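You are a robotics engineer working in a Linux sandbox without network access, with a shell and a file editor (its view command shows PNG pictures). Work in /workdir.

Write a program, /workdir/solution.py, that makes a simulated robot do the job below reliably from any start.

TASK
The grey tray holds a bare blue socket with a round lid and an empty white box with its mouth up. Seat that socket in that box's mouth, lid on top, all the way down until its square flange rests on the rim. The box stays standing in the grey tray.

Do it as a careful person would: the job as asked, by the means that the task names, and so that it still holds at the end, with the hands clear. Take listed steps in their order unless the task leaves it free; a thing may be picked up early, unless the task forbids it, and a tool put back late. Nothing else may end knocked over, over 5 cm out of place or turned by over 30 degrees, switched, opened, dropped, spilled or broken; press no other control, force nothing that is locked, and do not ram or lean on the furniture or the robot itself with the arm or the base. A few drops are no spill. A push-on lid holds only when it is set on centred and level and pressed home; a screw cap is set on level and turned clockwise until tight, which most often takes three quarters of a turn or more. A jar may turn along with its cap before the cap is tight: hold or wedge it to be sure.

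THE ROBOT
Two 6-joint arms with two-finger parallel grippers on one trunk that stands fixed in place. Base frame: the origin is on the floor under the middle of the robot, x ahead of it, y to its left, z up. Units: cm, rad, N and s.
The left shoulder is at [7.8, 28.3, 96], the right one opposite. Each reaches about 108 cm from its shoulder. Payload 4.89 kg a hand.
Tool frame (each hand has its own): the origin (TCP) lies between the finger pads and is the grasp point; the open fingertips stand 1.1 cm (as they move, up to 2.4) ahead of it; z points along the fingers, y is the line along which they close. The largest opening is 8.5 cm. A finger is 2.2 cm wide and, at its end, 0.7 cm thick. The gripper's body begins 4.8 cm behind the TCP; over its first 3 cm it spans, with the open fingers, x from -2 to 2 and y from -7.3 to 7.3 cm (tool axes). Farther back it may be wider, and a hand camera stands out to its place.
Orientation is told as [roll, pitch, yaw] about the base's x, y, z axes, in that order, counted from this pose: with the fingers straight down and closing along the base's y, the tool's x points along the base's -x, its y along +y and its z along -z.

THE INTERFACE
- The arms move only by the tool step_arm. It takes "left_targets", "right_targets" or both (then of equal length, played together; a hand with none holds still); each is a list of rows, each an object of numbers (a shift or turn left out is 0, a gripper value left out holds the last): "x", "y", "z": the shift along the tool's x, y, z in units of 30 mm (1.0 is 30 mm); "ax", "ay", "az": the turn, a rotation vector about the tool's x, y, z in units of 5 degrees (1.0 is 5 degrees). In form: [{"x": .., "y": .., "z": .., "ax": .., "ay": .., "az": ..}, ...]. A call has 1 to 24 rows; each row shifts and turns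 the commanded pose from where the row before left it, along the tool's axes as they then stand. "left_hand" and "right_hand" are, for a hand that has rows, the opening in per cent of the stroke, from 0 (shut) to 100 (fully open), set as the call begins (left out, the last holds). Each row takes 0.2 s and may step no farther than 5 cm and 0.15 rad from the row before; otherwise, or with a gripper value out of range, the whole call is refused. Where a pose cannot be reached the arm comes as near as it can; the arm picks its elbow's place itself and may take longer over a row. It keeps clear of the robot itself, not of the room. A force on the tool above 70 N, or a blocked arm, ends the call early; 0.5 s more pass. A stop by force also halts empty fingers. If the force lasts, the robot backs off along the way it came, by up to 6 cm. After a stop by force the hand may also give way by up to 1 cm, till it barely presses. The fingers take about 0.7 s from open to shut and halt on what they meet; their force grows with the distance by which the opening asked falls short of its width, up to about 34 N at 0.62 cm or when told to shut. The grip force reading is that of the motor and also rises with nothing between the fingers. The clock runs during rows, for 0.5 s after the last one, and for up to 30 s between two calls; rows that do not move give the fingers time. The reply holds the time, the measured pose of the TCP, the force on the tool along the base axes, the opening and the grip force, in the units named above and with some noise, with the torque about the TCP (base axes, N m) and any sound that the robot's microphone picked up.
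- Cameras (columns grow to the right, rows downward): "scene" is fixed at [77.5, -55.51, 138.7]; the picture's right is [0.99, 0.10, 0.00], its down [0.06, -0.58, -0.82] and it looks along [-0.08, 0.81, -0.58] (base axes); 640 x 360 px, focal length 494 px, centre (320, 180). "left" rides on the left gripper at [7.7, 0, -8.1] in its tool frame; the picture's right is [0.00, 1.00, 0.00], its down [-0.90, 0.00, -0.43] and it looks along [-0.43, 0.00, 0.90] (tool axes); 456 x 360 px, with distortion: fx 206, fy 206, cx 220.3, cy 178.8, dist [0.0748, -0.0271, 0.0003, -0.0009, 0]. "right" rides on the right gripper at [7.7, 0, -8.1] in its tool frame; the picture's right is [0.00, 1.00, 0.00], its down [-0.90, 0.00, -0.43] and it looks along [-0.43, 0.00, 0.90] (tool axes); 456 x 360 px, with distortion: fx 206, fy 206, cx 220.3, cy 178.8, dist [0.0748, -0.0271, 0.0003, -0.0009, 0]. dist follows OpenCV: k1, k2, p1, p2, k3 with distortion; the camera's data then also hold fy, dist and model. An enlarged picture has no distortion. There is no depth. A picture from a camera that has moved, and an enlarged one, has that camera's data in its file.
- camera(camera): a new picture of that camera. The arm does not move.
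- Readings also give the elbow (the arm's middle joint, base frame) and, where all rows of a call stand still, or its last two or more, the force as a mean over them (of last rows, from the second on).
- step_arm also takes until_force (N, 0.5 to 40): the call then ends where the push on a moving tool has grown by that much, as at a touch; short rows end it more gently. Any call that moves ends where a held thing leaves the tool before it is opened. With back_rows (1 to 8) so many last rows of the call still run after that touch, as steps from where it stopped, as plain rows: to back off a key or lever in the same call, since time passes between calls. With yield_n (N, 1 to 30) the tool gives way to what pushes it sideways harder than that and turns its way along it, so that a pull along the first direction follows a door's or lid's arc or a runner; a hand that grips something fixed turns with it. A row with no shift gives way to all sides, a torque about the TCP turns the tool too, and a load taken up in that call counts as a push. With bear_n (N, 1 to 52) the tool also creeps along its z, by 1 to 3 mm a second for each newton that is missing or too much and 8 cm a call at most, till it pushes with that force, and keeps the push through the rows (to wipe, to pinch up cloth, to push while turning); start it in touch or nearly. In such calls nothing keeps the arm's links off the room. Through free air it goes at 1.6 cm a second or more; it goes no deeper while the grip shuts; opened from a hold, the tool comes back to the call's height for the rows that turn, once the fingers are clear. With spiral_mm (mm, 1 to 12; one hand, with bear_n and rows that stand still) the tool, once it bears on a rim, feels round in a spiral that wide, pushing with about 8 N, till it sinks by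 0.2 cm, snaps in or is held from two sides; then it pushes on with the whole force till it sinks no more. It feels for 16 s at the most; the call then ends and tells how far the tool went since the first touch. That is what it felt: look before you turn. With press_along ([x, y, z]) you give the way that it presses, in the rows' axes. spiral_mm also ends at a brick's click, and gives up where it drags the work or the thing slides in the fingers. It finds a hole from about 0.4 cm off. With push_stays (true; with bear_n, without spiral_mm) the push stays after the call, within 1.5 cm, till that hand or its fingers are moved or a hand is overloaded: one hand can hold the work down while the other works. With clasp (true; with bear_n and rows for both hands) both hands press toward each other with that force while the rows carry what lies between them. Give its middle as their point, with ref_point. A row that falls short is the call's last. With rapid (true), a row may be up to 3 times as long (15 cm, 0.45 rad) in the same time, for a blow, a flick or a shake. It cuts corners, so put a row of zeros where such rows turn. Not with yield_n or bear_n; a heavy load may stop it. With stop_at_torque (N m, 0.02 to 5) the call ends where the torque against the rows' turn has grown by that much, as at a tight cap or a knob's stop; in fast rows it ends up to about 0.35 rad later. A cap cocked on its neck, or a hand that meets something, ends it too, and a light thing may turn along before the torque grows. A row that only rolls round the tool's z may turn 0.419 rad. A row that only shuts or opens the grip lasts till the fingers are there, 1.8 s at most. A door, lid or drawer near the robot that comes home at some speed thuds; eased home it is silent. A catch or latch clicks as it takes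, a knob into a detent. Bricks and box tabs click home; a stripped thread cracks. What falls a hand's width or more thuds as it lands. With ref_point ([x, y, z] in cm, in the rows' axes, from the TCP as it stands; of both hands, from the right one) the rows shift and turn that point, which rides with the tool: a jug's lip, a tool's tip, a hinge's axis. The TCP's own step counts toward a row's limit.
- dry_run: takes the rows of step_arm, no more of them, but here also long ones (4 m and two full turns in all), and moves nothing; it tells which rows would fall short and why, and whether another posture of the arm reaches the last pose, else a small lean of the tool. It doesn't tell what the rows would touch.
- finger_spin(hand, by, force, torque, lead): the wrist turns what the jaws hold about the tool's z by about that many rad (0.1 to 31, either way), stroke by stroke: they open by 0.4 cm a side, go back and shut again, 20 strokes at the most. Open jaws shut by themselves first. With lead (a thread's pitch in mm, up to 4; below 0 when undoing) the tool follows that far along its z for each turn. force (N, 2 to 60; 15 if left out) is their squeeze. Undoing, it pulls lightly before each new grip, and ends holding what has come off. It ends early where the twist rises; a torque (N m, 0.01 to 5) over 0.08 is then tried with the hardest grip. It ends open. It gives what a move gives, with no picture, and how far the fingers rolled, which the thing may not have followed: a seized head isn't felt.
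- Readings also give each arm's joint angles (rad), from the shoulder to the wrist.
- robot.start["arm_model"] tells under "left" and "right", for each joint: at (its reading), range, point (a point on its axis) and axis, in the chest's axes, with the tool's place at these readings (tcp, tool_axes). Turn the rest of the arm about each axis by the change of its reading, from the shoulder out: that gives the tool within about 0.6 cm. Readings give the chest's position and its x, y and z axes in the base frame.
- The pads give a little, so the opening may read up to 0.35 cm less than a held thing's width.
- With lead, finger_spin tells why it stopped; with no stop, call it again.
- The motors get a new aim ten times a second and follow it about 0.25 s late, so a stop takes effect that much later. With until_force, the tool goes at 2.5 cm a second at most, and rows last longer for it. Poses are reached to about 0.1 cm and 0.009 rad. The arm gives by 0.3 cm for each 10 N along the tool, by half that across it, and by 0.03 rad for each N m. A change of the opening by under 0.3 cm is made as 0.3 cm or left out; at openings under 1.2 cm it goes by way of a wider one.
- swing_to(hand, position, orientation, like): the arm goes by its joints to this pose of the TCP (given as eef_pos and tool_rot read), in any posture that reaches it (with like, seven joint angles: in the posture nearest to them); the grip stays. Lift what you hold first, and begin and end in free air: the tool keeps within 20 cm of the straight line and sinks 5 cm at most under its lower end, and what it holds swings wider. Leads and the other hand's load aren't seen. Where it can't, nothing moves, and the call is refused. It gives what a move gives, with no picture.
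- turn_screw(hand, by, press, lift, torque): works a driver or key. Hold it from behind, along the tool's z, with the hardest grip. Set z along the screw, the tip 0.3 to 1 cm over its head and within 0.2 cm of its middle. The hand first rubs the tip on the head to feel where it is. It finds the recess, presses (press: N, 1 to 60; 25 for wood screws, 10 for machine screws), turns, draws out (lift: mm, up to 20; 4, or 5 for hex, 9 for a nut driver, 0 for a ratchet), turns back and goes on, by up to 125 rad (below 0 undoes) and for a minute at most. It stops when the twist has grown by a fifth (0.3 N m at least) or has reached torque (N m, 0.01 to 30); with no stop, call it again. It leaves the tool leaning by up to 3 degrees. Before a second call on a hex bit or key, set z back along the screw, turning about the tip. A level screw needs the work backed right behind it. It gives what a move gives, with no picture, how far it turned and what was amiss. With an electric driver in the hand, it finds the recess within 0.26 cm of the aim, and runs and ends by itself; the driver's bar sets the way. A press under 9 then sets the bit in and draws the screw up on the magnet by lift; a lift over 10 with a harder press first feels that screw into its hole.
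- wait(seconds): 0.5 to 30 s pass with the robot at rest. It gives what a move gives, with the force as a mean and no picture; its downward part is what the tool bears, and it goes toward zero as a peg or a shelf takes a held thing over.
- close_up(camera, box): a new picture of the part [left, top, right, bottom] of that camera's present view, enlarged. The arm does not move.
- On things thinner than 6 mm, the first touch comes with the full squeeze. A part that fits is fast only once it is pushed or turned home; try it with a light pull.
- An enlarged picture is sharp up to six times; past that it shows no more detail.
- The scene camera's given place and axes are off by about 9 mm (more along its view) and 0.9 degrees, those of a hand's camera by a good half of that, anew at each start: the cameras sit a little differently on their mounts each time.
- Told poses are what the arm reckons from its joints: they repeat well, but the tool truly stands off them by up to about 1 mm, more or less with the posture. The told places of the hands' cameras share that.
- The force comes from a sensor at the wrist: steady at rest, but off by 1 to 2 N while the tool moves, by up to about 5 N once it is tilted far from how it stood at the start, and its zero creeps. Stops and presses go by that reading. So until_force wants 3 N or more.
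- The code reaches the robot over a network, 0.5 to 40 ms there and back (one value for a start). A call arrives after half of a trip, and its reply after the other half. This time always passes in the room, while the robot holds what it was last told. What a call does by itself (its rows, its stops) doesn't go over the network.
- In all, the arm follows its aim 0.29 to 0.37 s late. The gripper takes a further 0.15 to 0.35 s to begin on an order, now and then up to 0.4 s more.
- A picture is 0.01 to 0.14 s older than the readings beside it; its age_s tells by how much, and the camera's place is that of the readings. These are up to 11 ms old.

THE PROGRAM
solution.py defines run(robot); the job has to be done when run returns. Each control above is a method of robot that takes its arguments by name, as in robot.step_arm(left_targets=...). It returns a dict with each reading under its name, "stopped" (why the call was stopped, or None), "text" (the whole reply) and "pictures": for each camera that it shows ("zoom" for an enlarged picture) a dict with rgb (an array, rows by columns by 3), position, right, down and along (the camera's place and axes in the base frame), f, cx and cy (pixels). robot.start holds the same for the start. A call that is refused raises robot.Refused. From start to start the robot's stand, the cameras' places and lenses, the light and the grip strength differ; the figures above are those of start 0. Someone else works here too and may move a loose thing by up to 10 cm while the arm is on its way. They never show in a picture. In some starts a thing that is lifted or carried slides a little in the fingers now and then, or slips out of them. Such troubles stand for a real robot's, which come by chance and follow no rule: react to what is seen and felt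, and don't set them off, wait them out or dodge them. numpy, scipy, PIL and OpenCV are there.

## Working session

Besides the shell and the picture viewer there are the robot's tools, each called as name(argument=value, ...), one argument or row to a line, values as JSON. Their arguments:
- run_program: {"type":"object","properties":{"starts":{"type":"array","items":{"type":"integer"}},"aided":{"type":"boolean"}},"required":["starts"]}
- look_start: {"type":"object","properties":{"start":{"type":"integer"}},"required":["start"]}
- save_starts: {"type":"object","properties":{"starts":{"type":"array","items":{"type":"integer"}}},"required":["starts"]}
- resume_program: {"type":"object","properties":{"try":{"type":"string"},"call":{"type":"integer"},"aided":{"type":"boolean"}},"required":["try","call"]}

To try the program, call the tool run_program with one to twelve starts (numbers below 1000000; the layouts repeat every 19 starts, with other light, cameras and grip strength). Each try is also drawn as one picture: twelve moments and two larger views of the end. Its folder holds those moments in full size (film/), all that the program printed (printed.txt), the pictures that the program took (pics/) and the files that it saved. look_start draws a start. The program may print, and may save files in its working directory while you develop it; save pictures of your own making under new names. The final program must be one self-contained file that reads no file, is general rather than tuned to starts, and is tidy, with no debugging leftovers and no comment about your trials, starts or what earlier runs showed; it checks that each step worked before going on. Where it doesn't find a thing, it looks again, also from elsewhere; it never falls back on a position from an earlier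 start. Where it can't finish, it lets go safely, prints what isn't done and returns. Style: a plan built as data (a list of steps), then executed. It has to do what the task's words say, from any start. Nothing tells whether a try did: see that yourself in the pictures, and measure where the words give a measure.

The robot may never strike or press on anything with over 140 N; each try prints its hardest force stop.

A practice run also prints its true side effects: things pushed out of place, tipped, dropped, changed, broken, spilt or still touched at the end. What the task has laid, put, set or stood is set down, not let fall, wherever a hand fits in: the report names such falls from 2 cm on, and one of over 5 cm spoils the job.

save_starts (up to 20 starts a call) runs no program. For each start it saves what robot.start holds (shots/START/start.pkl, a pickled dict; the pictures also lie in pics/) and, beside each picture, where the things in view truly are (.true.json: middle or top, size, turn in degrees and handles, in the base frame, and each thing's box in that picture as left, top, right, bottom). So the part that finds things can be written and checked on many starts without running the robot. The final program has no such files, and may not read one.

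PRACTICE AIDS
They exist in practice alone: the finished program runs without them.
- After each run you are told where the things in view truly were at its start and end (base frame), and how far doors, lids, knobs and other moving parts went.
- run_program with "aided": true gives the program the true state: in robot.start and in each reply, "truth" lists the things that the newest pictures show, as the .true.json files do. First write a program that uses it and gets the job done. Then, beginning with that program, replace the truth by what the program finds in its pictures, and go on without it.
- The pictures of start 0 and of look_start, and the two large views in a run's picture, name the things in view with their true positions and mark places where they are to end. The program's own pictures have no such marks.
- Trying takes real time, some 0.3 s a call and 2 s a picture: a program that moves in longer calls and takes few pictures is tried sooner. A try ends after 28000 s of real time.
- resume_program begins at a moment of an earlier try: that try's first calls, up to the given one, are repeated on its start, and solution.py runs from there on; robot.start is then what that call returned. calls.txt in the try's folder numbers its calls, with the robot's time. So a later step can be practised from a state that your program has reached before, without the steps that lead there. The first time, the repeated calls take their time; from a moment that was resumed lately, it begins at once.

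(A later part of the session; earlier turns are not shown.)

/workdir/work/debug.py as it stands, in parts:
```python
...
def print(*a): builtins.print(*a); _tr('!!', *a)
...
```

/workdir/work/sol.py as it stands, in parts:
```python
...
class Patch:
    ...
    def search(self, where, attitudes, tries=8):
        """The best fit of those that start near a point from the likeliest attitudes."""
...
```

run_program(
  starts=[114,76,65,66,81,82,100,115],
)

```text
start 114: the program ran to its end; ended at 82 s after 56 calls; force stops 0; side effects: none; picture: runs/018_start114/film.png
truly, at the start (base frame, cm): lidded socket middle [93.1, -1.6, 80.1], turned -90.0 degrees; socket box mouth top [93.0, 10.4, 80.1], turned -90.0 degrees; cable gland middle [86.1, 12.2, 79.2], turned 125.0 degrees; socket box middle [93.0, 10.4, 80.4], turned -90.0 degrees
truly, at the end (base frame, cm): lidded socket middle [93.0, 10.2, 81.9], turned 180.0 degrees; socket box mouth top [93.0, 10.4, 80.1], turned -90.0 degrees
truly, parts that move: socket lid turns from 0 (shut) to 115 (open) degrees: -0 at the start, -0 to -0 on the way, -0 at the end; gasket carton right flap turns from -90 (shut) to 0 (open) degrees: 0 at the start, 0 to 0 on the way, 0 at the end; gasket carton front flap turns from -90 (shut) to 8 (open) degrees: 8 at the start, 8 to 8 on the way, 8 at the end; socket lid turns from 0 (shut) to 115 (open) degrees: -0 at the start, -0 to -0 on the way, -0 at the end; socket lid turns from 0 (shut) to 115 (open) degrees: -0 at the start, -0 to -0 on the way, -0 at the end; socket lid turns from 0 (shut) to 115 (open) degrees: -0 at the start, -0 to -0 on the way, -0 at the end; socket lid turns from 0 (shut) to 115 (open) degrees: -0 at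 the start, -0 to -0 on the way, -0 at the end; socket lid turns from 0 (shut) to 115 (open) degrees: -0 at the start, -0 to -0 on the way, -0 at the end
lift the socket: (dropped on purpose)
The socket is seated in the box.

start 76: the program ran to its end; ended at 245 s after 162 calls; force stops 0; side effects: none; picture: runs/018_start76/film.png
truly, at the start (base frame, cm): lidded socket middle [93.1, -1.6, 80.1], turned -90.0 degrees; socket box mouth top [93.0, 10.4, 80.1], turned -90.0 degrees
truly, at the end (base frame, cm): lidded socket middle [93.1, 10.5, 81.9], turned -90.0 degrees; socket box mouth top [93.0, 10.4, 80.1], turned -90.0 degrees
truly, parts that move: socket lid turns from 0 (shut) to 115 (open) degrees: -0 at the start, -0 to -0 on the way, -0 at the end; gasket carton right flap turns from -90 (shut) to 0 (open) degrees: 0 at the start, 0 to 0 on the way, 0 at the end; gasket carton front flap turns from -90 (shut) to 8 (open) degrees: 8 at the start, 8 to 8 on the way, 8 at the end; socket lid turns from 0 (shut) to 115 (open) degrees: -0 at the start, -0 to -0 on the way, -0 at the end; socket lid turns from 0 (shut) to 115 (open) degrees: -0 at the start, -0 to -0 on the way, -0 at the end; socket lid turns from 0 (shut) to 115 (open) degrees: -0 at the start, -0 to -0 on the way, -0 at the end; socket lid turns from 0 (shut) to 115 (open) degrees: -0 at the start, -0 to -0 on the way, -0 at the end; socket lid turns from 0 (shut) to 115 (open) degrees: -0 at the start, -0 to -0 on the way, -0 at the end
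approach the socket: the socket is no longer where it was
lift the socket: (dropped on purpose)
lift the socket: the left hand's move ended early (stopped in row 6 (left hand): the held thing left the tool; the commanded pose is now the measured one)
check the seat: the socket is not seated yet
lift the socket: the left hand's move ended early (stopped in row 6 (left hand): the held thing left the tool; the commanded pose is now the measured one)
carry the socket: the left hand's move ended early (stopped in row 9 (left hand): the held thing left the tool; the commanded pose is now the measured one)
The socket is seated in the box.

start 65: the program ran to its end; ended at 76 s after 60 calls; force stops 0; side effects: none; picture: runs/018_start65/film.png
truly, at the start (base frame, cm): lidded socket middle [98.1, -6.6, 80.1], turned -90.0 degrees; socket box mouth top [98.0, 5.4, 80.1], turned -90.0 degrees
truly, at the end (base frame, cm): lidded socket middle [98.2, 5.4, 81.9], turned -89.0 degrees; socket box mouth top [98.1, 5.4, 80.1], turned -89.0 degrees
truly, parts that move: socket lid turns from 0 (shut) to 115 (open) degrees: -0 at the start, -0 to -0 on the way, -0 at the end; gasket carton front flap turns from -90 (shut) to 8 (open) degrees: 8 at the start, 8 to 8 on the way, 8 at the end; gasket carton right flap turns from -90 (shut) to 0 (open) degrees: 0 at the start, 0 to 0 on the way, 0 at the end; socket lid turns from 0 (shut) to 115 (open) degrees: -0 at the start, -0 to -0 on the way, -0 at the end; socket lid turns from 0 (shut) to 115 (open) degrees: -0 at the start, -0 to -0 on the way, -0 at the end; socket lid turns from 0 (shut) to 115 (open) degrees: -0 at the start, -0 to -0 on the way, -0 at the end; socket lid turns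 from 0 (shut) to 115 (open) degrees: -0 at the start, -0 to -0 on the way, -0 at the end; socket lid turns from 0 (shut) to 115 (open) degrees: -0 at the start, -0 to -0 on the way, -0 at the end
lift the socket: (dropped on purpose)
The socket is seated in the box.

start 66: the program ran to its end; ended at 510 s after 316 calls; force stops 0; side effects: none; picture: runs/018_start66/film.png
truly, at the start (base frame, cm): lidded socket middle [98.1, -6.6, 80.1], turned -90.0 degrees; socket box mouth top [98.0, 5.4, 80.1], turned -90.0 degrees
truly, at the end (base frame, cm): lidded socket middle [98.1, 5.3, 81.9], turned 180.0 degrees; socket box mouth top [98.0, 5.4, 80.1], turned -90.0 degrees
truly, parts that move: socket lid turns from 0 (shut) to 115 (open) degrees: -0 at the start, -0 to -0 on the way, -0 at the end; gasket carton front flap turns from -90 (shut) to 8 (open) degrees: 8 at the start, 8 to 8 on the way, 8 at the end; gasket carton right flap turns from -90 (shut) to 0 (open) degrees: 0 at the start, 0 to 0 on the way, 0 at the end; socket lid turns from 0 (shut) to 115 (open) degrees: -0 at the start, -0 to -0 on the way, -0 at the end; socket lid turns from 0 (shut) to 115 (open) degrees: -0 at the start, -0 to -0 on the way, -0 at the end; socket lid turns from 0 (shut) to 115 (open) degrees: -0 at the start, -0 to -0 on the way, -0 at the end; socket lid turns from 0 (shut) to 115 (open) degrees: -0 at the start, -0 to -0 on the way, -0 at the end; socket lid turns from 0 (shut) to 115 (open) degrees: -0 at the start, -0 to -0 on the way, -0 at the end
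lift the socket: the right hand's move ended early (stopped in row 4 (right hand): the held thing left the tool; the commanded pose is now the measured one)
lift the socket: the right hand's move ended early (stopped in row 6 (right hand): the held thing left the tool; the commanded pose is now the measured one)
lift the socket: the right hand's move ended early (stopped in row 6 (right hand): the held thing left the tool; the commanded pose is now the measured one)
lift the socket: the socket is not seen as it was gripped
lift the socket: the right hand's move ended early (stopped in row 6 (right hand): the held thing left the tool; the commanded pose is now the measured one)
lift the socket: the right hand's move ended early (stopped in row 5 (right hand): the held thing left the tool; the commanded pose is now the measured one)
lift the socket: the right hand's move ended early (stopped in row 6 (right hand): the held thing left the tool; the commanded pose is now the measured one)
check the seat: the socket is not seated yet
check the box: the right hand's move ended early (stopped in row 11 (right hand): the held thing left the tool; the commanded pose is now the measured one)
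check the seat: the socket is not seated yet
lift the socket: the right hand's move ended early (stopped in row 6 (right hand): the held thing left the tool; the commanded pose is now the measured one)
lift the socket: the right hand's move ended early (stopped in row 5 (right hand): the held thing left the tool; the commanded pose is now the measured one)
The socket is seated in the box.

start 81: the program ran to its end; ended at 162 s after 119 calls; force stops 0; side effects: none; picture: runs/018_start81/film.png
truly, at the start (base frame, cm): lidded socket middle [98.1, -6.6, 80.1], turned -90.0 degrees; socket box mouth top [98.0, 5.4, 80.1], turned -90.0 degrees; cable gland middle [91.1, 7.2, 79.2], turned 125.0 degrees
truly, at the end (base frame, cm): lidded socket middle [98.0, 5.3, 81.9], turned 180.0 degrees; socket box mouth top [98.0, 5.4, 80.1], turned -90.0 degrees
truly, parts that move: socket lid turns from 0 (shut) to 115 (open) degrees: -0 at the start, -0 to -0 on the way, -0 at the end; gasket carton front flap turns from -90 (shut) to 8 (open) degrees: 8 at the start, 8 to 8 on the way, 8 at the end; gasket carton right flap turns from -90 (shut) to 0 (open) degrees: 0 at the start, 0 to 0 on the way, 0 at the end; socket lid turns from 0 (shut) to 115 (open) degrees: -0 at the start, -0 to -0 on the way, -0 at the end; socket lid turns from 0 (shut) to 115 (open) degrees: -0 at the start, -0 to -0 on the way, -0 at the end; socket lid turns from 0 (shut) to 115 (open) degrees: -0 at the start, -0 to -0 on the way, -0 at the end; socket lid turns from 0 (shut) to 115 (open) degrees: -0 at the start, -0 to -0 on the way, -0 at the end; socket lid turns from 0 (shut) to 115 (open) degrees: -0 at the start, -0 to -0 on the way, -0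 at the end
lift the socket: (dropped on purpose)
check the seat: the socket is not seated yet
reach round the socket: the socket does not lie as it first seemed to
check the box: the right hand's move ended early (stopped in row 7 (right hand): the held thing left the tool; the commanded pose is now the measured one)
The socket is seated in the box.

start 82: the program ran to its end; ended at 115 s after 83 calls; force stops 0; side effects: none; picture: runs/018_start82/film.png
truly, at the start (base frame, cm): lidded socket middle [98.1, -11.6, 80.1], turned -90.0 degrees; socket box mouth top [98.0, 0.4, 80.1], turned -90.0 degrees; cable gland middle [91.1, 2.2, 79.2], turned 125.0 degrees; socket box middle [98.0, 0.4, 80.4], turned -90.0 degrees
truly, at the end (base frame, cm): lidded socket middle [98.1, 0.4, 81.9], turned -91.0 degrees; socket box mouth top [98.0, 0.4, 80.1], turned -90.0 degrees
truly, parts that move: socket lid turns from 0 (shut) to 115 (open) degrees: -0 at the start, -0 to -0 on the way, -0 at the end; gasket carton front flap turns from -90 (shut) to 8 (open) degrees: 8 at the start, 8 to 8 on the way, 8 at the end; gasket carton right flap turns from -90 (shut) to 0 (open) degrees: 0 at the start, 0 to 0 on the way, 0 at the end; socket box carton front flap turns from -90 (shut) to 58 (open) degrees: 58.5 at the start, 58.5 to 58.5 on the way, 58.5 at the end; socket lid turns from 0 (shut) to 115 (open) degrees: -0 at the start, -0 to -0 on the way, -0 at the end; socket lid turns from 0 (shut) to 115 (open) degrees: -0 at the start, -0 to -0 on the way, -0 at the end; socket lid turns from 0 (shut) to 115 (open) degrees: -0 at the start, -0 to -0 on the way, -0 at the end; socket lid turns from 0 (shut) to 115 (open) degrees: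 -0 at the start, -0 to -0 on the way, -0 at the end
lift the socket: the right hand's move ended early (stopped in row 5 (right hand): the held thing left the tool; the commanded pose is now the measured one)
lift the socket: (dropped on purpose)
The socket is seated in the box.

start 100: the program ran to its end; ended at 85 s after 59 calls; force stops 0; side effects: none; picture: runs/018_start100/film.png
truly, at the start (base frame, cm): lidded socket middle [98.1, -6.6, 80.1], turned -90.0 degrees; socket box mouth top [98.0, 5.4, 80.1], turned -90.0 degrees
truly, at the end (base frame, cm): lidded socket middle [98.1, 5.2, 81.9], turned -180.0 degrees; socket box mouth top [98.0, 5.4, 80.1], turned -90.0 degrees
truly, parts that move: socket lid turns from 0 (shut) to 115 (open) degrees: -0 at the start, -0 to -0 on the way, -0 at the end; gasket carton front flap turns from -90 (shut) to 8 (open) degrees: 8 at the start, 8 to 8 on the way, 8 at the end; gasket carton right flap turns from -90 (shut) to 0 (open) degrees: 0 at the start, 0 to 0 on the way, 0 at the end; socket lid turns from 0 (shut) to 115 (open) degrees: -0 at the start, -0 to -0 on the way, -0 at the end; socket lid turns from 0 (shut) to 115 (open) degrees: -0 at the start, -0 to -0 on the way, -0 at the end; socket lid turns from 0 (shut) to 115 (open) degrees: -0 at the start, -0 to -0 on the way, -0 at the end; socket lid turns from 0 (shut) to 115 (open) degrees: -0 at the start, -0 to -0 on the way, -0 at the end; socket lid turns from 0 (shut) to 115 (open) degrees: -0 at the start, -0 to -0 on the way, -0 at the end
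lift the socket: (dropped on purpose)
The socket is seated in the box.

start 115: the program ran to its end; ended at 83 s after 60 calls; force stops 0; side effects: none; picture: runs/018_start115/film.png
truly, at the start (base frame, cm): lidded socket middle [98.1, -11.6, 80.1], turned -90.0 degrees; socket box mouth top [98.0, 0.4, 80.1], turned -90.0 degrees; socket lid middle [97.9, -11.6, 81.8], turned to -0.0 degrees (shut 0.0, open 115.0); grey parts tray middle [95.0, -5.6, 78.7], turned -90.0 degrees
truly, at the end (base frame, cm): lidded socket middle [98.0, 0.2, 81.9], turned 180.0 degrees; socket box mouth top [98.0, 0.4, 80.1], turned -90.0 degrees
truly, parts that move: socket lid turns from 0 (shut) to 115 (open) degrees: -0 at the start, -0 to -0 on the way, -0 at the end; gasket carton front flap turns from -90 (shut) to 8 (open) degrees: 8 at the start, 8 to 8 on the way, 8 at the end; gasket carton right flap turns from -90 (shut) to 0 (open) degrees: 0 at the start, 0 to 0 on the way, 0 at the end; socket lid turns from 0 (shut) to 115 (open) degrees: -0 at the start, -0 to -0 on the way, -0 at the end; socket lid turns from 0 (shut) to 115 (open) degrees: -0 at the start, -0 to -0 on the way, -0 at the end; socket lid turns from 0 (shut) to 115 (open) degrees: -0 at the start, -0 to -0 on the way, -0 at the end; socket lid turns from 0 (shut) to 115 (open) degrees: -0 at the start, -0 to -0 on the way, -0 at the end; socket lid turns from 0 (shut) to 115 (open) degrees: -0 at the start, -0 to -0 on the way, -0 at the end
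lift the socket: (dropped on purpose)
The socket is seated in the box.
```

```bash
cd /workdir; cat > work/t_slips.py <<'EOF'
import glob,re,sys
for f in sorted(glob.glob('runs/*/trace.txt')):
    t=open(f).read(); parts=re.split(r'\n   transfer ',t)[1:]; out=[]; bad=False
    for p in parts:
        if '== grip the socket' not in p: continue
        w=p.split()[1]; g=p[p.index('== grip the socket'):]
        cut=g.split('dropped on purpose')[0]
        sl=re.findall(r'slide (\S+) cm (\S+) deg',cut); m=re.search(r'step_arm \w+ (\d+) .* w (\S+) F.*stopped in row (\d+).*held thing left',cut)
        big=[f'{a}/{b}' for a,b in sl if float(a)>.25 or float(b)>4]
        z=re.search(r' z \[(.*?)\]',p).group(1).split()[2]
        bad|=bool(m or big)
        out.append(f"{w}(z{z})"+(':OUT r%s/%s'%(m.group(3),m.group(1)) if m else ':inj' if 'purpose' in g else ':ok')+(' '+','.join(big) if big else ''))
    if bad: print(f[5:-10],' | '.join(out))
EOF
python3 work/t_slips.py
```

```text
011_start41 4.4(z-0.67):OUT r5/6 | 4.4(z-0.68):ok
013_start47 4.4(z-0.67):inj | 3.5(z-0.76):ok | 4.4(z-0.96):OUT r6/6 | 4.4(z-0.98):OUT r6/6 | 4.4(z-0.98):OUT r8/22 | 5.5(z-0.93):ok
015_start58 4.4(z-0.67):OUT r6/6 | 3.5(z-0.87):inj | 3.5(z-0.56):ok | 5.5(z-0.98):ok
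016_start61 4.4(z-0.67):inj | 4.4(z-0.8):OUT r11/11 | 4.4(z-0.67):ok
016_start76 4.4(z-0.67):OUT r6/6 | 5.5(z-0.97):OUT r6/6 | 4.4(z-0.67):inj | 5.5(z-0.98):OUT r7/24 | 3.5(z-0.78):OUT r15/24 | 3.5(z-0.57):ok | 4.4(z-0.97):OUT r6/6
017_start47 4.4(z-0.67):inj | 4.4(z-0.94):ok 0.07/5.3
017_start76 4.4(z-0.67):OUT r5/6 | 5.5(z-0.97):inj | 5.15(z-0.74):ok 0.56/3.1,1.17/5.8 | 3.5(z-0.58):ok | 3.5(z-0.46):ok 0.35/5.3 | 4.4(z-0.98):OUT r5/6 | 4.4(z-0.66):OUT r5/6 | 4.4(z-0.76):ok
018_start66 4.4(z-0.67):OUT r4/7 | 4.4(z-0.94):OUT r6/6 | 4.4(z-0.66):OUT r6/6 | 5.15(z-0.61):ok 1.27/13.5 | 4.4(z-0.88):OUT r6/6 | 5.5(z-0.89):OUT r5/6 | 4.4(z-0.88):OUT r6/6 | 5.5(z-0.53):ok | 4.4(z-0.67):OUT r11/19 0.30/2.4 | 3.5(z-0.56):ok | 4.4(z-0.95):OUT r6/6 | 4.4(z-0.98):OUT r5/6 | 4.4(z-0.67):ok
018_start76 4.4(z-0.67):inj | 4.4(z-0.95):OUT r6/6 | 3.5(z-0.76):ok 0.54/15.9 | 4.4(z-0.98):OUT r6/6 | 5.5(z-0.64):OUT r9/22 | 5.5(z-0.98):ok
018_start81 4.4(z-0.67):inj | 3.5(z-0.57):ok 0.14/4.2 | 4.4(z-0.88):OUT r7/15 | 5.5(z-0.99):ok
018_start82 4.4(z-0.67):OUT r5/6 | 5.5(z-0.96):inj | 5.5(z-0.97):ok
```

```bash
cd /workdir; grep -B9 -A8 'slide 0.54' runs/018_start76/trace.txt | cut -c1-170; echo ......; grep -B12 -A10 'slide 1.27' runs/018_start66/trace.txt | cut -c1-170; echo ......; grep -B7 -A6 'slide 0.30' runs/018_start66/trace.txt | cut -c1-170; cat runs/01[78]*/trace.txt | grep -o 'slide.*' | awk '{print int($2*10)/10}' | sort -n | uniq -c
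```

```text
      slide 0.08 cm 3.3 deg
== carry the socket (0.0s) S [85.92 26.13 85.47] yaw 37.9 tilt 66.8 B [93.02 10.39 82.6 ] yaw 0.0 tilt 0.0
   78 step_arm left 18 {'until_force': 4} t 109.0 [84.04, 25.23, 81.09] w 3.45 F [0.5, 2.4, -0.1] 
   79 step_arm left 3 {'until_force': 4} t 110.3 [83.88, 25.1, 80.87] w 3.45 F [0.2, 2.7, 1.7] 
   80 step_arm left 3 {'until_force': 4} t 111.6 [83.87, 25.1, 80.87] w 3.45 F [0.2, 2.9, 1.6] stopped in row 3 (left hand): the force on the tool changed by as much as w
   81 close_up {'camera': 'left', 'box': [133, 132, 313, 274]} 
      fit 0.54 [86.   26.15 79.96] yaw 35.5 tilt 65.6
      fit 0.91 [85.55 25.95 80.69] yaw 48.9 tilt 55.1
      best 0.91
      slide 0.54 cm 15.9 deg
   82 step_arm left 3 {} t 113.9 [83.86, 25.09, 81.37] w 3.45 F [-0.1, 2.2, -1.3] 
   83 step_arm left 5 {} t 115.6 [84.29, 25.68, 81.76] w 3.45 F [-0.1, 1.7, -0.2] 
   84 step_arm left 4 {'until_force': 4} t 117.1 [84.34, 25.59, 81.09] w 3.45 F [0.0, 1.4, 0.1] 
   85 step_arm left 2 {'until_force': 4} t 118.4 [84.29, 25.63, 81.05] w 3.45 F [0.7, 1.9, 1.0] stopped in row 2 (left hand): the force on the tool changed by as much as 
   86 close_up {'camera': 'left', 'box': [131, 137, 317, 284]} 
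      fit 0.92 [86.   26.25 80.54] yaw 30.2 tilt 66.9
      best 0.92
      slide 0.04 cm 0.1 deg
......
      fit 0.86 [97.66 -9.46 80.52] yaw 29.1 tilt 66.8
      best 0.86
== approach the socket (0.9s) S [97.66 -9.46 80.52] yaw 29.1 tilt 66.8 B [98.02  5.39 82.4 ] yaw -0.2 tilt 0.0
   89 step_arm left 3 {} t 126.5 [95.54, -5.65, 83.76] w 6.12 F [1.4, -3.2, 1.3] 
   90 step_arm left 10 {'until_force': 8} t 129.2 [96.9, -8.09, 81.54] w 6.12 F [1.0, -2.1, 0.9] 
== reach round the socket (0.0s) S [97.66 -9.46 80.52] yaw 29.1 tilt 66.8 B [98.02  5.39 82.4 ] yaw -0.2 tilt 0.0
   91 step_arm left 4 {'left_hand': 0.0} t 131.1 [96.93, -8.14, 81.63] w 5.17 F [0.5, -3.0, 1.3] 
== grip the socket (0.0s) S [97.66 -9.46 80.52] yaw 29.1 tilt 66.8 B [98.02  5.39 82.4 ] yaw -0.2 tilt 0.0
   92 close_up {'camera': 'left', 'box': [127, 151, 302, 289]} 
      fit 0.79 [97.63 -9.65 80.58] yaw 29.1 tilt 65.2
      fit 0.82 [97.15 -9.11 81.61] yaw 32.1 tilt 74.9
      best 0.82
      slide 1.27 cm 13.5 deg
   93 step_arm left 6 {} t 133.9 [96.94, -8.13, 85.59] w 5.24 F [1.9, -2.5, 0.2] 
   94 close_up {'camera': 'left', 'box': [121, 147, 317, 302]} 
      fit 0.48 [97.35 -9.61 85.2 ] yaw 31.3 tilt 65.8
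      fit 0.93 [97.78 -9.88 84.12] yaw 31.0 tilt 48.9
      best 0.93
== lift the socket (1.8s) S [97.15 -9.11 81.61] yaw 32.1 tilt 74.9 B [98.02  5.39 82.4 ] yaw -0.2 tilt 0.0
!! lift the socket: the socket is not seen as it was gripped
   95 wait right 0 {} t 136.3 [51.99, -41.95, 108.0] w 8.51 F [0.0, -0.1, -0.6] 
   96 step_arm left 5 {} t 138.1 [96.96, -8.13, 86.46] w 5.24 F [1.8, -3.0, -0.4] 
   97 step_arm left 19 {'until_force': 4} t 141.8 [96.95, -8.13, 82.6] w 5.24 F [1.3, -2.5, 1.7] stopped in row 16 (left hand): the force on the tool changed by as much a
......
      fit 0.88 [ 85.8  -25.14  80.37] yaw 150.0 tilt 0.2
      best 0.88
      slide 0.03 cm 1.0 deg
   203 step_arm right 6 {} t 319.8 [85.07, -24.71, 88.09] w 4.4 F [-0.3, -0.8, -0.1] 
   204 close_up {'camera': 'right', 'box': [137, 169, 307, 303]} 
      fit 0.88 [ 85.81 -25.16  85.06] yaw 150.1 tilt 2.5
      best 0.88
      slide 0.30 cm 2.4 deg
== lift the socket (1.0s) S [ 85.81 -25.16  85.06] yaw 150.1 tilt 2.5 B [97.96  5.37 82.43] yaw -0.1 tilt 0.0
   205 close_up {'camera': 'right', 'box': [0, 171, 156, 294]} 
      outline 0.00 [97.96  5.37 82.43] yaw -0.1 tilt 0.0
   206 camera {'camera': 'right'} 
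   207 step_arm right 19 {} t 323.0 [87.47, -7.3, 88.41] w 1.17 F [-0.2, -0.8, -0.2] stopped in row 11 (right hand): the held thing left the tool; the commanded pose is n
== check the box (0.4s) S [ 85.81 -25.16  85.06] yaw 150.1 tilt 2.5 B [97.96  5.37 82.43] yaw -0.1 tilt 0.0
    162 0
     37 0.1
      1 0.2
      2 0.3
      2 0.5
      1 1.1
      1 1.2
```

```bash
cd /workdir && cat build.sh dev.sh && sh build.sh solution.py && wc -l solution.py && sed -n 1,420p solution.py
```

```text
cd /workdir; cat src/[a-z]_*.py > ${1:-work/sol.py}
cd /workdir; sh build.sh; cat work/sol.py $1 work/debug.py > solution.py
1242 solution.py
"""Seat the bare blue socket in the mouth of the white box that stands in the grey tray.

The scene camera tells about where the tray is. A hand's camera, calibrated on its own fingers,
then measures the socket and the box by fitting their outlines. The hand takes the socket by the
sides of its lid and lowers it by feel. A socket that has fallen over is stood up first.

Lengths are in cm, angles in rad and forces in N. A pose is a 4 x 4 matrix in the base frame.
"""
from collections import namedtuple
from contextlib import suppress
from functools import lru_cache
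from itertools import chain, cycle, product
from operator import itemgetter

import cv2
import numpy as np
from numpy import radians as deg
from numpy.linalg import inv, norm
from scipy.ndimage import map_coordinates
from scipy.spatial import ConvexHull
from scipy.spatial.transform import Rotation


class Setback(Exception):
    """A step did not work out."""


# ---------------------------------------------------------------------------- poses

LEFT, UP = np.eye(3)[1:]
FINGERS_DOWN = np.diag([-1.0, 1.0, -1.0])


def turn(vector):
    return Rotation.from_rotvec(vector).as_matrix()


def frame(axes=np.eye(3), origin=(0, 0, 0)):
    pose = np.eye(4)
    pose[:3, :3], pose[:3, 3] = axes, origin
    return pose


def place(pose, points):
    return np.asarray(points) @ pose[:3, :3].T + pose[:3, 3]


def shifted(pose, shift):
    return frame(pose[:3, :3], pose[:3, 3] + shift)


def nudged(pose, step):
    """The pose moved by step[:3] and turned about its own origin by step[3:]."""
    return frame(turn(step[3:]) @ pose[:3, :3], pose[:3, 3] + step[:3])


def difference(start, end):
    """The step that nudges one pose into another."""
    swing = Rotation.from_matrix(end[:3, :3] @ start[:3, :3].T).as_rotvec()
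    return np.r_[end[:3, 3] - start[:3, 3], swing]


def close(first, second, distance, angle):
    step = difference(first, second)
    return norm(step[:3]) < distance and norm(step[3:]) < angle


def between(start, end, stride, angle=0.1):
    """Evenly spaced poses on the straight way from start (left out) to end."""
    step = difference(start, end)
    count = int(max(norm(step[:3]) / stride, norm(step[3:]) / angle)) + 1
    return [nudged(start, step * (k + 1) / count) for k in range(count)]


def level_distance(first, second):
    return norm((np.asarray(first) - second)[..., :2], axis=-1)


# ---------------------------------------------------------------------------- shapes


def along_edges(starts, ends, spacing=0.12):
    """Evenly spaced points on line segments, with the direction of the line at each."""
    lengths = norm(ends - starts, axis=1)
    total = np.cumsum(lengths)
    at = np.arange(spacing / 2, total[-1], spacing)
    index = np.searchsorted(total, at)
    directions = (ends - starts)[index] / lengths[index, None]
    return ends[index] - directions * (total[index] - at)[:, None], directions


def along_loop(corners):
    return along_edges(corners, np.roll(corners, -1, 0))


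def joined(outlines):
    return tuple(np.concatenate(column) for column in zip(*outlines))


class Solid:
    """A convex piece, given by its corners."""

    def __init__(self, *corners):
        self.corners = np.concatenate(corners)
        hull = ConvexHull(self.corners)
        self.planes = np.unique(hull.equations.round(6), axis=0)
        starts, ends = (self.corners[np.roll(hull.simplices, k, 1).ravel()] for k in (0, 1))
        self.skin = np.r_[self.corners, along_edges(starts, ends, 0.4)[0]]

    def distance(self, points):
        """How far the nearest of the points lies outside, at the least; below zero if inside."""
        return (points @ self.planes[:, :3].T + self.planes[:, 3]).max(1).min()

    def entry(self, eye, points):
        """Where the rays from the eye (0) through the points (1) enter; infinite for a miss."""
        slope = (points - eye) @ self.planes[:, :3].T
        at = -(self.planes[:, :3] @ eye + self.planes[:, 3]) / np.where(slope == 0, 1e-9, slope)
        enters = np.where(slope < 0, at, 0).max(1)
        leaves = np.where(slope >= 0, at, np.inf).min(1)
        return np.where(enters < leaves, enters, np.inf)


def block(xs, ys, zs):
    return np.array(list(product(xs, ys, zs)), float)


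def ring(radius, z, centre=(0, 0), count=32):
    angles = np.arange(count) * 2 * np.pi / count
    return np.c_[np.c_[np.cos(angles), np.sin(angles)] * radius + centre, np.full(count, z)]


def rounded_square(half, radius, z):
    corner = ring(radius, z, (half - radius, half - radius), 20)[:6]
    return np.concatenate([corner @ quarter.T for quarter in QUARTER_TURNS])


QUARTER_TURNS = [turn(k * np.pi / 2 * UP) for k in range(4)]

# The socket's frame lies in the middle of the flange's underside, z to the lid, x to the hinge.
HALF_SIDE = 2.5
FLANGE_THICKNESS = 0.3
LID_RADIUS = 2.2
BODY_RADIUS = 1.75
BODY_DEPTH = 2.4
HOLES = list(product((-1.9, 1.9), repeat=2))
HOLE_RADIUS = 0.2
FLANGE = Solid(*(rounded_square(HALF_SIDE, 0.5, z) for z in (0, FLANGE_THICKNESS)))
LID = Solid(ring(LID_RADIUS, 0.2), ring(LID_RADIUS, 1.22), ring(1.9, 1.4))
HINGE = Solid(block((2.0, 2.6), (-1.13, 1.13), [0.3]), block((2.0, 2.66), (-1.13, 1.13), [1.12]),
              block((2.1, 2.55), (-0.65, 0.65), [1.4]))
TAB = Solid(block((-2.67, -2.0), (-0.78, 0.78), (0.93, 1.08)))
TERMINALS = Solid(ring(BODY_RADIUS, -1.45), ring(1.55, -BODY_DEPTH))
BODY = Solid(ring(BODY_RADIUS, 0), TERMINALS.corners)
BLUE_PARTS = (FLANGE, LID, HINGE, TAB)
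TOP_AREA, SIDE_AREA = 24.5, 4.5  # of the blue parts
SOCKET_CORNERS = np.concatenate([part.corners for part in (*BLUE_PARTS, BODY)])

# The ways in which the socket rests on level ground: upright, on an edge of its flange, on its lid.
UPRIGHT = [np.eye(3)]
ON_EDGE = [turn(deg(67) * LEFT) @ quarter for quarter in QUARTER_TURNS]
NEARLY_ON_EDGE = [turn(deg(82) * LEFT) @ quarter for quarter in QUARTER_TURNS]
ON_LID = [turn(np.pi * LEFT)]
PROPPED = [turn(deg(tilt) * LEFT) @ turn(deg(45) * k * UP)
           for tilt in (20, 45, 90, 120, 150) for k in range(8)]

# The box's frame lies in the middle of its rim, z up.
BOX_HEIGHT = 4.2
BOX_WALL = 0.22
BOX = Solid(*(rounded_square(HALF_SIDE, 0.42, z) for z in (0, -BOX_HEIGHT)))


def rim_outline():
    """The edges of the box's rim: outside, inside between the corner posts, and screw holes."""
    inner = block([HALF_SIDE - BOX_WALL], (1.3, -1.3), [0])
    sides = np.array([inner @ quarter.T for quarter in QUARTER_TURNS])
    return joined([along_loop(BOX.corners[BOX.corners[:, 2] == 0]),
                   along_edges(sides[:, 0], sides[:, 1])]
                  + [along_loop(ring(0.12, 0, hole)[::-1]) for hole in HOLES])


# The gripper, in the tool's frame.
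STROKE = 8.5
PAD_HALF_WIDTH = 1.1
WRIST_PARTS = [Solid(block((3, 9.2), (-2.3, 2.3), (-8, -11.3))),
               Solid(block((-5, 0), (-1.6, 1.6), (-8, -11.6))),
               Solid(ring(3.8, -9.7, count=12), ring(3.8, -18, count=12))]


def fingertip(width):
    """How far the fingertips stand ahead of the TCP at this opening."""
    return np.sqrt(5.75 ** 2 - (width / 2 - 0.55) ** 2) - 3.3


@lru_cache(maxsize=None)
def gripper_parts(width):
    """The palm and both fingers, each with its pad, its rib and its links."""
    half, tip = width / 2, fingertip(width)
    pad = [block((-PAD_HALF_WIDTH, PAD_HALF_WIDTH), (half, half + 0.7), (tip - 3.75, tip))]
    rib = [block((-0.7, 0.7), (half + 0.7, half + 1.15), [tip - 0.6]),
           block((-0.7, 0.7), (half + 0.7, half + 1.35), (tip - 1.05, tip - 3.75))]
    links = [block((-2, 2), (half + 0.1, half + 1.5), [tip - 3.2]),
             block((-2, 2), (half, half + 3.1), (tip - 4.3, tip - 5)),
             block((-2, 2), (1.0, 4.5), [-7.8])]
    palm = Solid(block((-1, 1), (-1.6, 1.6), [-4.8]), block((-3, 3), (-3.8, 3.8), [-9.7]))
    return [palm] + [Solid(np.concatenate(part) * [1, side, 1])
                     for part in (pad, rib, links) for side in (1, -1)]


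@lru_cache(maxsize=None)
def hand_corners(width):
    corners = np.concatenate([part.corners for part in gripper_parts(width) + WRIST_PARTS])
    return corners[ConvexHull(corners).vertices]


def hand_gap(tool, width, solid, pose):
    """The room between the hand and a solid that stands at a pose."""
    relative = inv(pose) @ tool
    return min(min(solid.distance(place(relative, part.skin)),
                   part.distance(place(inv(relative), solid.skin)))
               for part in gripper_parts(width) + WRIST_PARTS)


def finger_outline():
    """Edges of the fully open fingers as their own camera sees them."""
    edges = np.array([[(0.6, 4.25, 1.1), (-0.6, 4.25, 1.1)],
                      [(-1.1, 4.26, 0.4), (-1.1, 4.26, -2.3)],
                      [(-1.1, 4.3, -2.61), (-1.1, 4.45, -2.61)],
                      [(0.97, 4.85, 0.97), (0.97, 4.5, 0.97)],
                      [(1.1, 4.42, -2.5), (1.1, 4.42, 0.4)],
                      [(1.1, 4.94, -0.4), (1.1, 4.94, -2.5)],
                      [(0.7, 5.61, -1.9), (0.7, 5.61, -1.1)]])
    edges = np.concatenate([edges, edges[:, ::-1] * [1, -1, 1]])
    return along_edges(edges[:, 0], edges[:, 1], 0.06)


# ---------------------------------------------------------------------------- pictures


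class View:
    """A picture without distortion, with the pose of its camera (x right, y down, z along).

    The screens are solids, each with its pose, that are known to stand in the way.
    """

    def __init__(self, picture, mount=np.eye(4), screens=()):
        self.screens = list(screens)
        axes = np.array([picture["right"], picture["down"], picture["along"]]).T
        self.pose = frame(Rotation.from_matrix(axes).as_matrix(), picture["position"]) @ mount
        self.eye = self.pose[:3, 3]
        self.focal = np.array([picture["f"], picture.get("fy", picture["f"])])
        self.centre = np.array([picture["cx"], picture["cy"]]) - 0.5
        self.matrix = np.r_[np.c_[np.diag(self.focal), self.centre], [UP]]
        self.distortion = np.array(picture.get("dist", np.zeros(5)), float)
        self.rgb = np.asarray(picture["rgb"], np.float32)
        if self.distortion.any():
            self.rgb = cv2.undistort(self.rgb, self.matrix, self.distortion)
        self.size = np.array(self.rgb.shape[1::-1])
        red, green, blue = cv2.split(cv2.GaussianBlur(self.rgb, (0, 0), 0.8))
        self.grey = (red + green + blue) / 3
        self.blue = blue - (red + green) / 2
        self.is_blue = blue - np.maximum(red, green) > 0.14 * (blue + 40)
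        self.cool = (blue - red) / (blue + red + 10)

    def depth(self, points):
        return (np.asarray(points) - self.eye) @ self.pose[:3, 2]

    def project(self, points):
        local = (np.asarray(points) - self.eye) @ self.pose[:3, :3]
        return self.focal * local[..., :2] / np.maximum(local[..., 2:], 0.1) + self.centre

    def point(self, pixel, depth):
        return place(self.pose, np.r_[(pixel - self.centre) / self.focal, 1] * depth)

    def shows(self, pixels, margin=3):
        return ((pixels > margin) & (pixels < self.size - 1 - margin)).all(-1)

    def unscreened(self, points):
        free = np.ones(len(points), bool)
        for solid, pose in self.screens:
            free &= solid.entry(place(inv(pose), self.eye), place(inv(pose), points)) > 1
        return free

    def paint(self, canvas, solid, pose, value):
        """Fill the solid's shape on a canvas, which may be smaller than the picture."""
        pixels = (self.project(place(pose, solid.corners)) + 0.5) * len(canvas) / self.size[1] - 0.5
        cv2.fillConvexPoly(canvas, cv2.convexHull(np.int32(pixels * 16)), value, shift=4)


def sample(image, pixels):
    return map_coordinates(image, [pixels[..., 1], pixels[..., 0]], order=1, mode="nearest")


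def edge_normals(view, pose, points, directions):
    """Where an outline lies in the picture, and its normals from the bright side to the dark."""
    pixels = view.project(place(pose, points))
    ahead = view.project(place(pose, points + 0.01 * directions)) - pixels
    return pixels, ahead[:, ::-1] * [-1, 1] / (norm(ahead, axis=1)[:, None] + 1e-9)


def find_edges(image, pixels, normals, reach):
    """The steepest fall of the image along each normal: its offset, and whether there is one."""
    offsets = np.arange(-reach - 1.5, reach + 1.6, 0.5)
    rays = pixels[:, None] + offsets[:, None] * normals[:, None]
    sideways = (normals[:, ::-1] * [-1, 1])[:, None]
    profile = sum(sample(image, rays + k * sideways) for k in (-1, 0, 1)) / 3
    fall = profile[:, :-2] - profile[:, 2:]
    best = fall[:, 1:-1].argmax(1) + 1
    before, peak, after = (fall[np.arange(len(fall)), best + k] for k in (-1, 0, 1))
    fraction = 0.25 * (before - after) / np.minimum(before - 2 * peak + after, -1e-9)
    found = (peak >= np.maximum(before, after)) & (peak > 2)
    return np.where(found, offsets[best + 1] + fraction, 0), found


def fit_outline(view, image, outline, pose, prior, stiffness, reaches):
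    """Move a pose till its outline lies on the image's edges, looking for them ever nearer.

    outline(view, pose) gives points and directions. The pose is drawn to the prior with the
    stiffness, in pixels for each cm and rad. Returns it with the share of edges that were met.
    """
    spring = np.diag(np.square(stiffness))
    for reach in reaches:
        points, directions = outline(view, pose)
        pixels, normals = edge_normals(view, pose, points, directions)
        visible = view.shows(pixels) & view.unscreened(place(pose, points))
        offsets, found = find_edges(image, pixels, normals, reach)
        moved = np.array([view.project(place(nudged(pose, probe), points))
                          for probe in 1e-4 * np.eye(6)])
        slopes = ((moved - pixels) * normals).sum(2).T[found & visible] / 1e-4
        errors = offsets[found & visible]
        step = np.zeros(6)
        for _ in range(6):
            weighted = slopes.T / (1 + ((errors - slopes @ step) / (0.3 * reach)) ** 2)
            step = np.linalg.solve(weighted @ slopes + spring,
                                   weighted @ errors + spring @ difference(pose, prior))
        pose = nudged(pose, step)
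    met = np.count_nonzero(np.abs(errors - slopes @ step) < 1.5)
    return pose, met / max(visible.sum(), 0.4 * len(points), 1)


def slide_to_edges(view, image, outline, pose, shifts):
    """Of these shifts of the pose, the one that lays the outline best on the picture's edges."""
    smooth = cv2.GaussianBlur(image, (0, 0), 2)
    points, directions = (column[::3] for column in outline(view, pose))
    normals = edge_normals(view, pose, points, directions)[1]
    pixels = view.project(place(pose, points) + shifts[:, None])
    fall = sample(smooth, pixels - normals) - sample(smooth, pixels + normals)
    return shifted(pose, shifts[(np.tanh(fall / 6) * view.shows(pixels)).sum(1).argmax()])


def grid(extent, spacing):
    steps = np.arange(-extent, extent + spacing / 2, spacing)
    return block(steps, steps, steps)


def camera_mount(view, tool):
    """How a hand's camera truly sits, from its own open fingers; None if they are not found."""
    edges = finger_outline()
    sight = (view, -view.grey, lambda *_: edges)
    seen = tool
    for extent, spacing in ((1.8, 0.15), (0.15, 0.05)):
        seen = slide_to_edges(*sight, seen, grid(extent, spacing))
    seen, share = fit_outline(*sight, seen, tool, [1] * 3 + [100] * 3, (5, 4, 3, 2, 2))
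    return inv(view.pose) @ tool @ inv(seen) @ view.pose if share > 0.8 else None


# ---------------------------------------------------------------------------- the socket


def socket_outline(view, pose):
    """Where the blue parts end, as seen from this camera."""
    eye = place(inv(pose), view.eye)
    pieces = []
    for part in BLUE_PARTS:
        pixels = np.float32(view.project(place(pose, part.corners)))
        hull = cv2.convexHull(pixels, clockwise=True, returnPoints=False).ravel()
        pieces.append((part, *along_loop(part.corners[hull])))
    for hole, z in product(HOLES, (0, FLANGE_THICKNESS)):
        points, directions = along_loop(ring(HOLE_RADIUS, z, hole)[::-1 if eye[2] > 0 else 1])
        other_end = eye + (points - eye) * (FLANGE_THICKNESS - z - eye[2]) / (z - eye[2])
        through = norm(other_end[:, :2] - hole, axis=1) < HOLE_RADIUS
        pieces.append((FLANGE, points[through], directions[through]))
    outlines = []
    for part, points, directions in pieces:
        bare = BODY.entry(eye, points) > 1
        for other in BLUE_PARTS:
            if other is not part:
                bare &= np.isinf(other.entry(eye, points))
        outlines.append((points[bare], directions[bare]))
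    return joined(outlines)


class Patch:
    """The blue that a close view shows, at half size, to compare with the socket in a pose."""

    def __init__(self, view):
        self.view = view
        blue = cv2.resize(np.uint8(view.is_blue), view.size // 2, interpolation=cv2.INTER_AREA)
        self.free = np.ones_like(blue)
        for solid, pose in view.screens:
            view.paint(self.free, solid, pose, 0)
        self.blue = blue & self.free

    def drawn(self, pose):
        """The blue that the socket would show. Its glossy black body may mirror blue or not."""
        canvas, either = np.zeros_like(self.blue), 2
        for part in BLUE_PARTS:
            self.view.paint(canvas, part, pose, 1)
        if place(inv(pose), self.view.eye)[2] < 0:
            self.view.paint(canvas, BODY, pose, either)
            self.view.paint(canvas, TERMINALS, pose, 0)
        return np.where(canvas == either, self.blue, canvas) & self.free

    def overlap(self, pose):
        drawn = self.drawn(pose)
        return np.count_nonzero(drawn & self.blue) / max(1, np.count_nonzero(drawn | self.blue))

    def centred(self, pose):
        """The pose moved so that the socket would show with the patch's size and middle."""
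        seen, drawn = cv2.moments(self.blue), cv2.moments(self.drawn(pose))
        if min(seen["m00"], drawn["m00"]) == 0:
```

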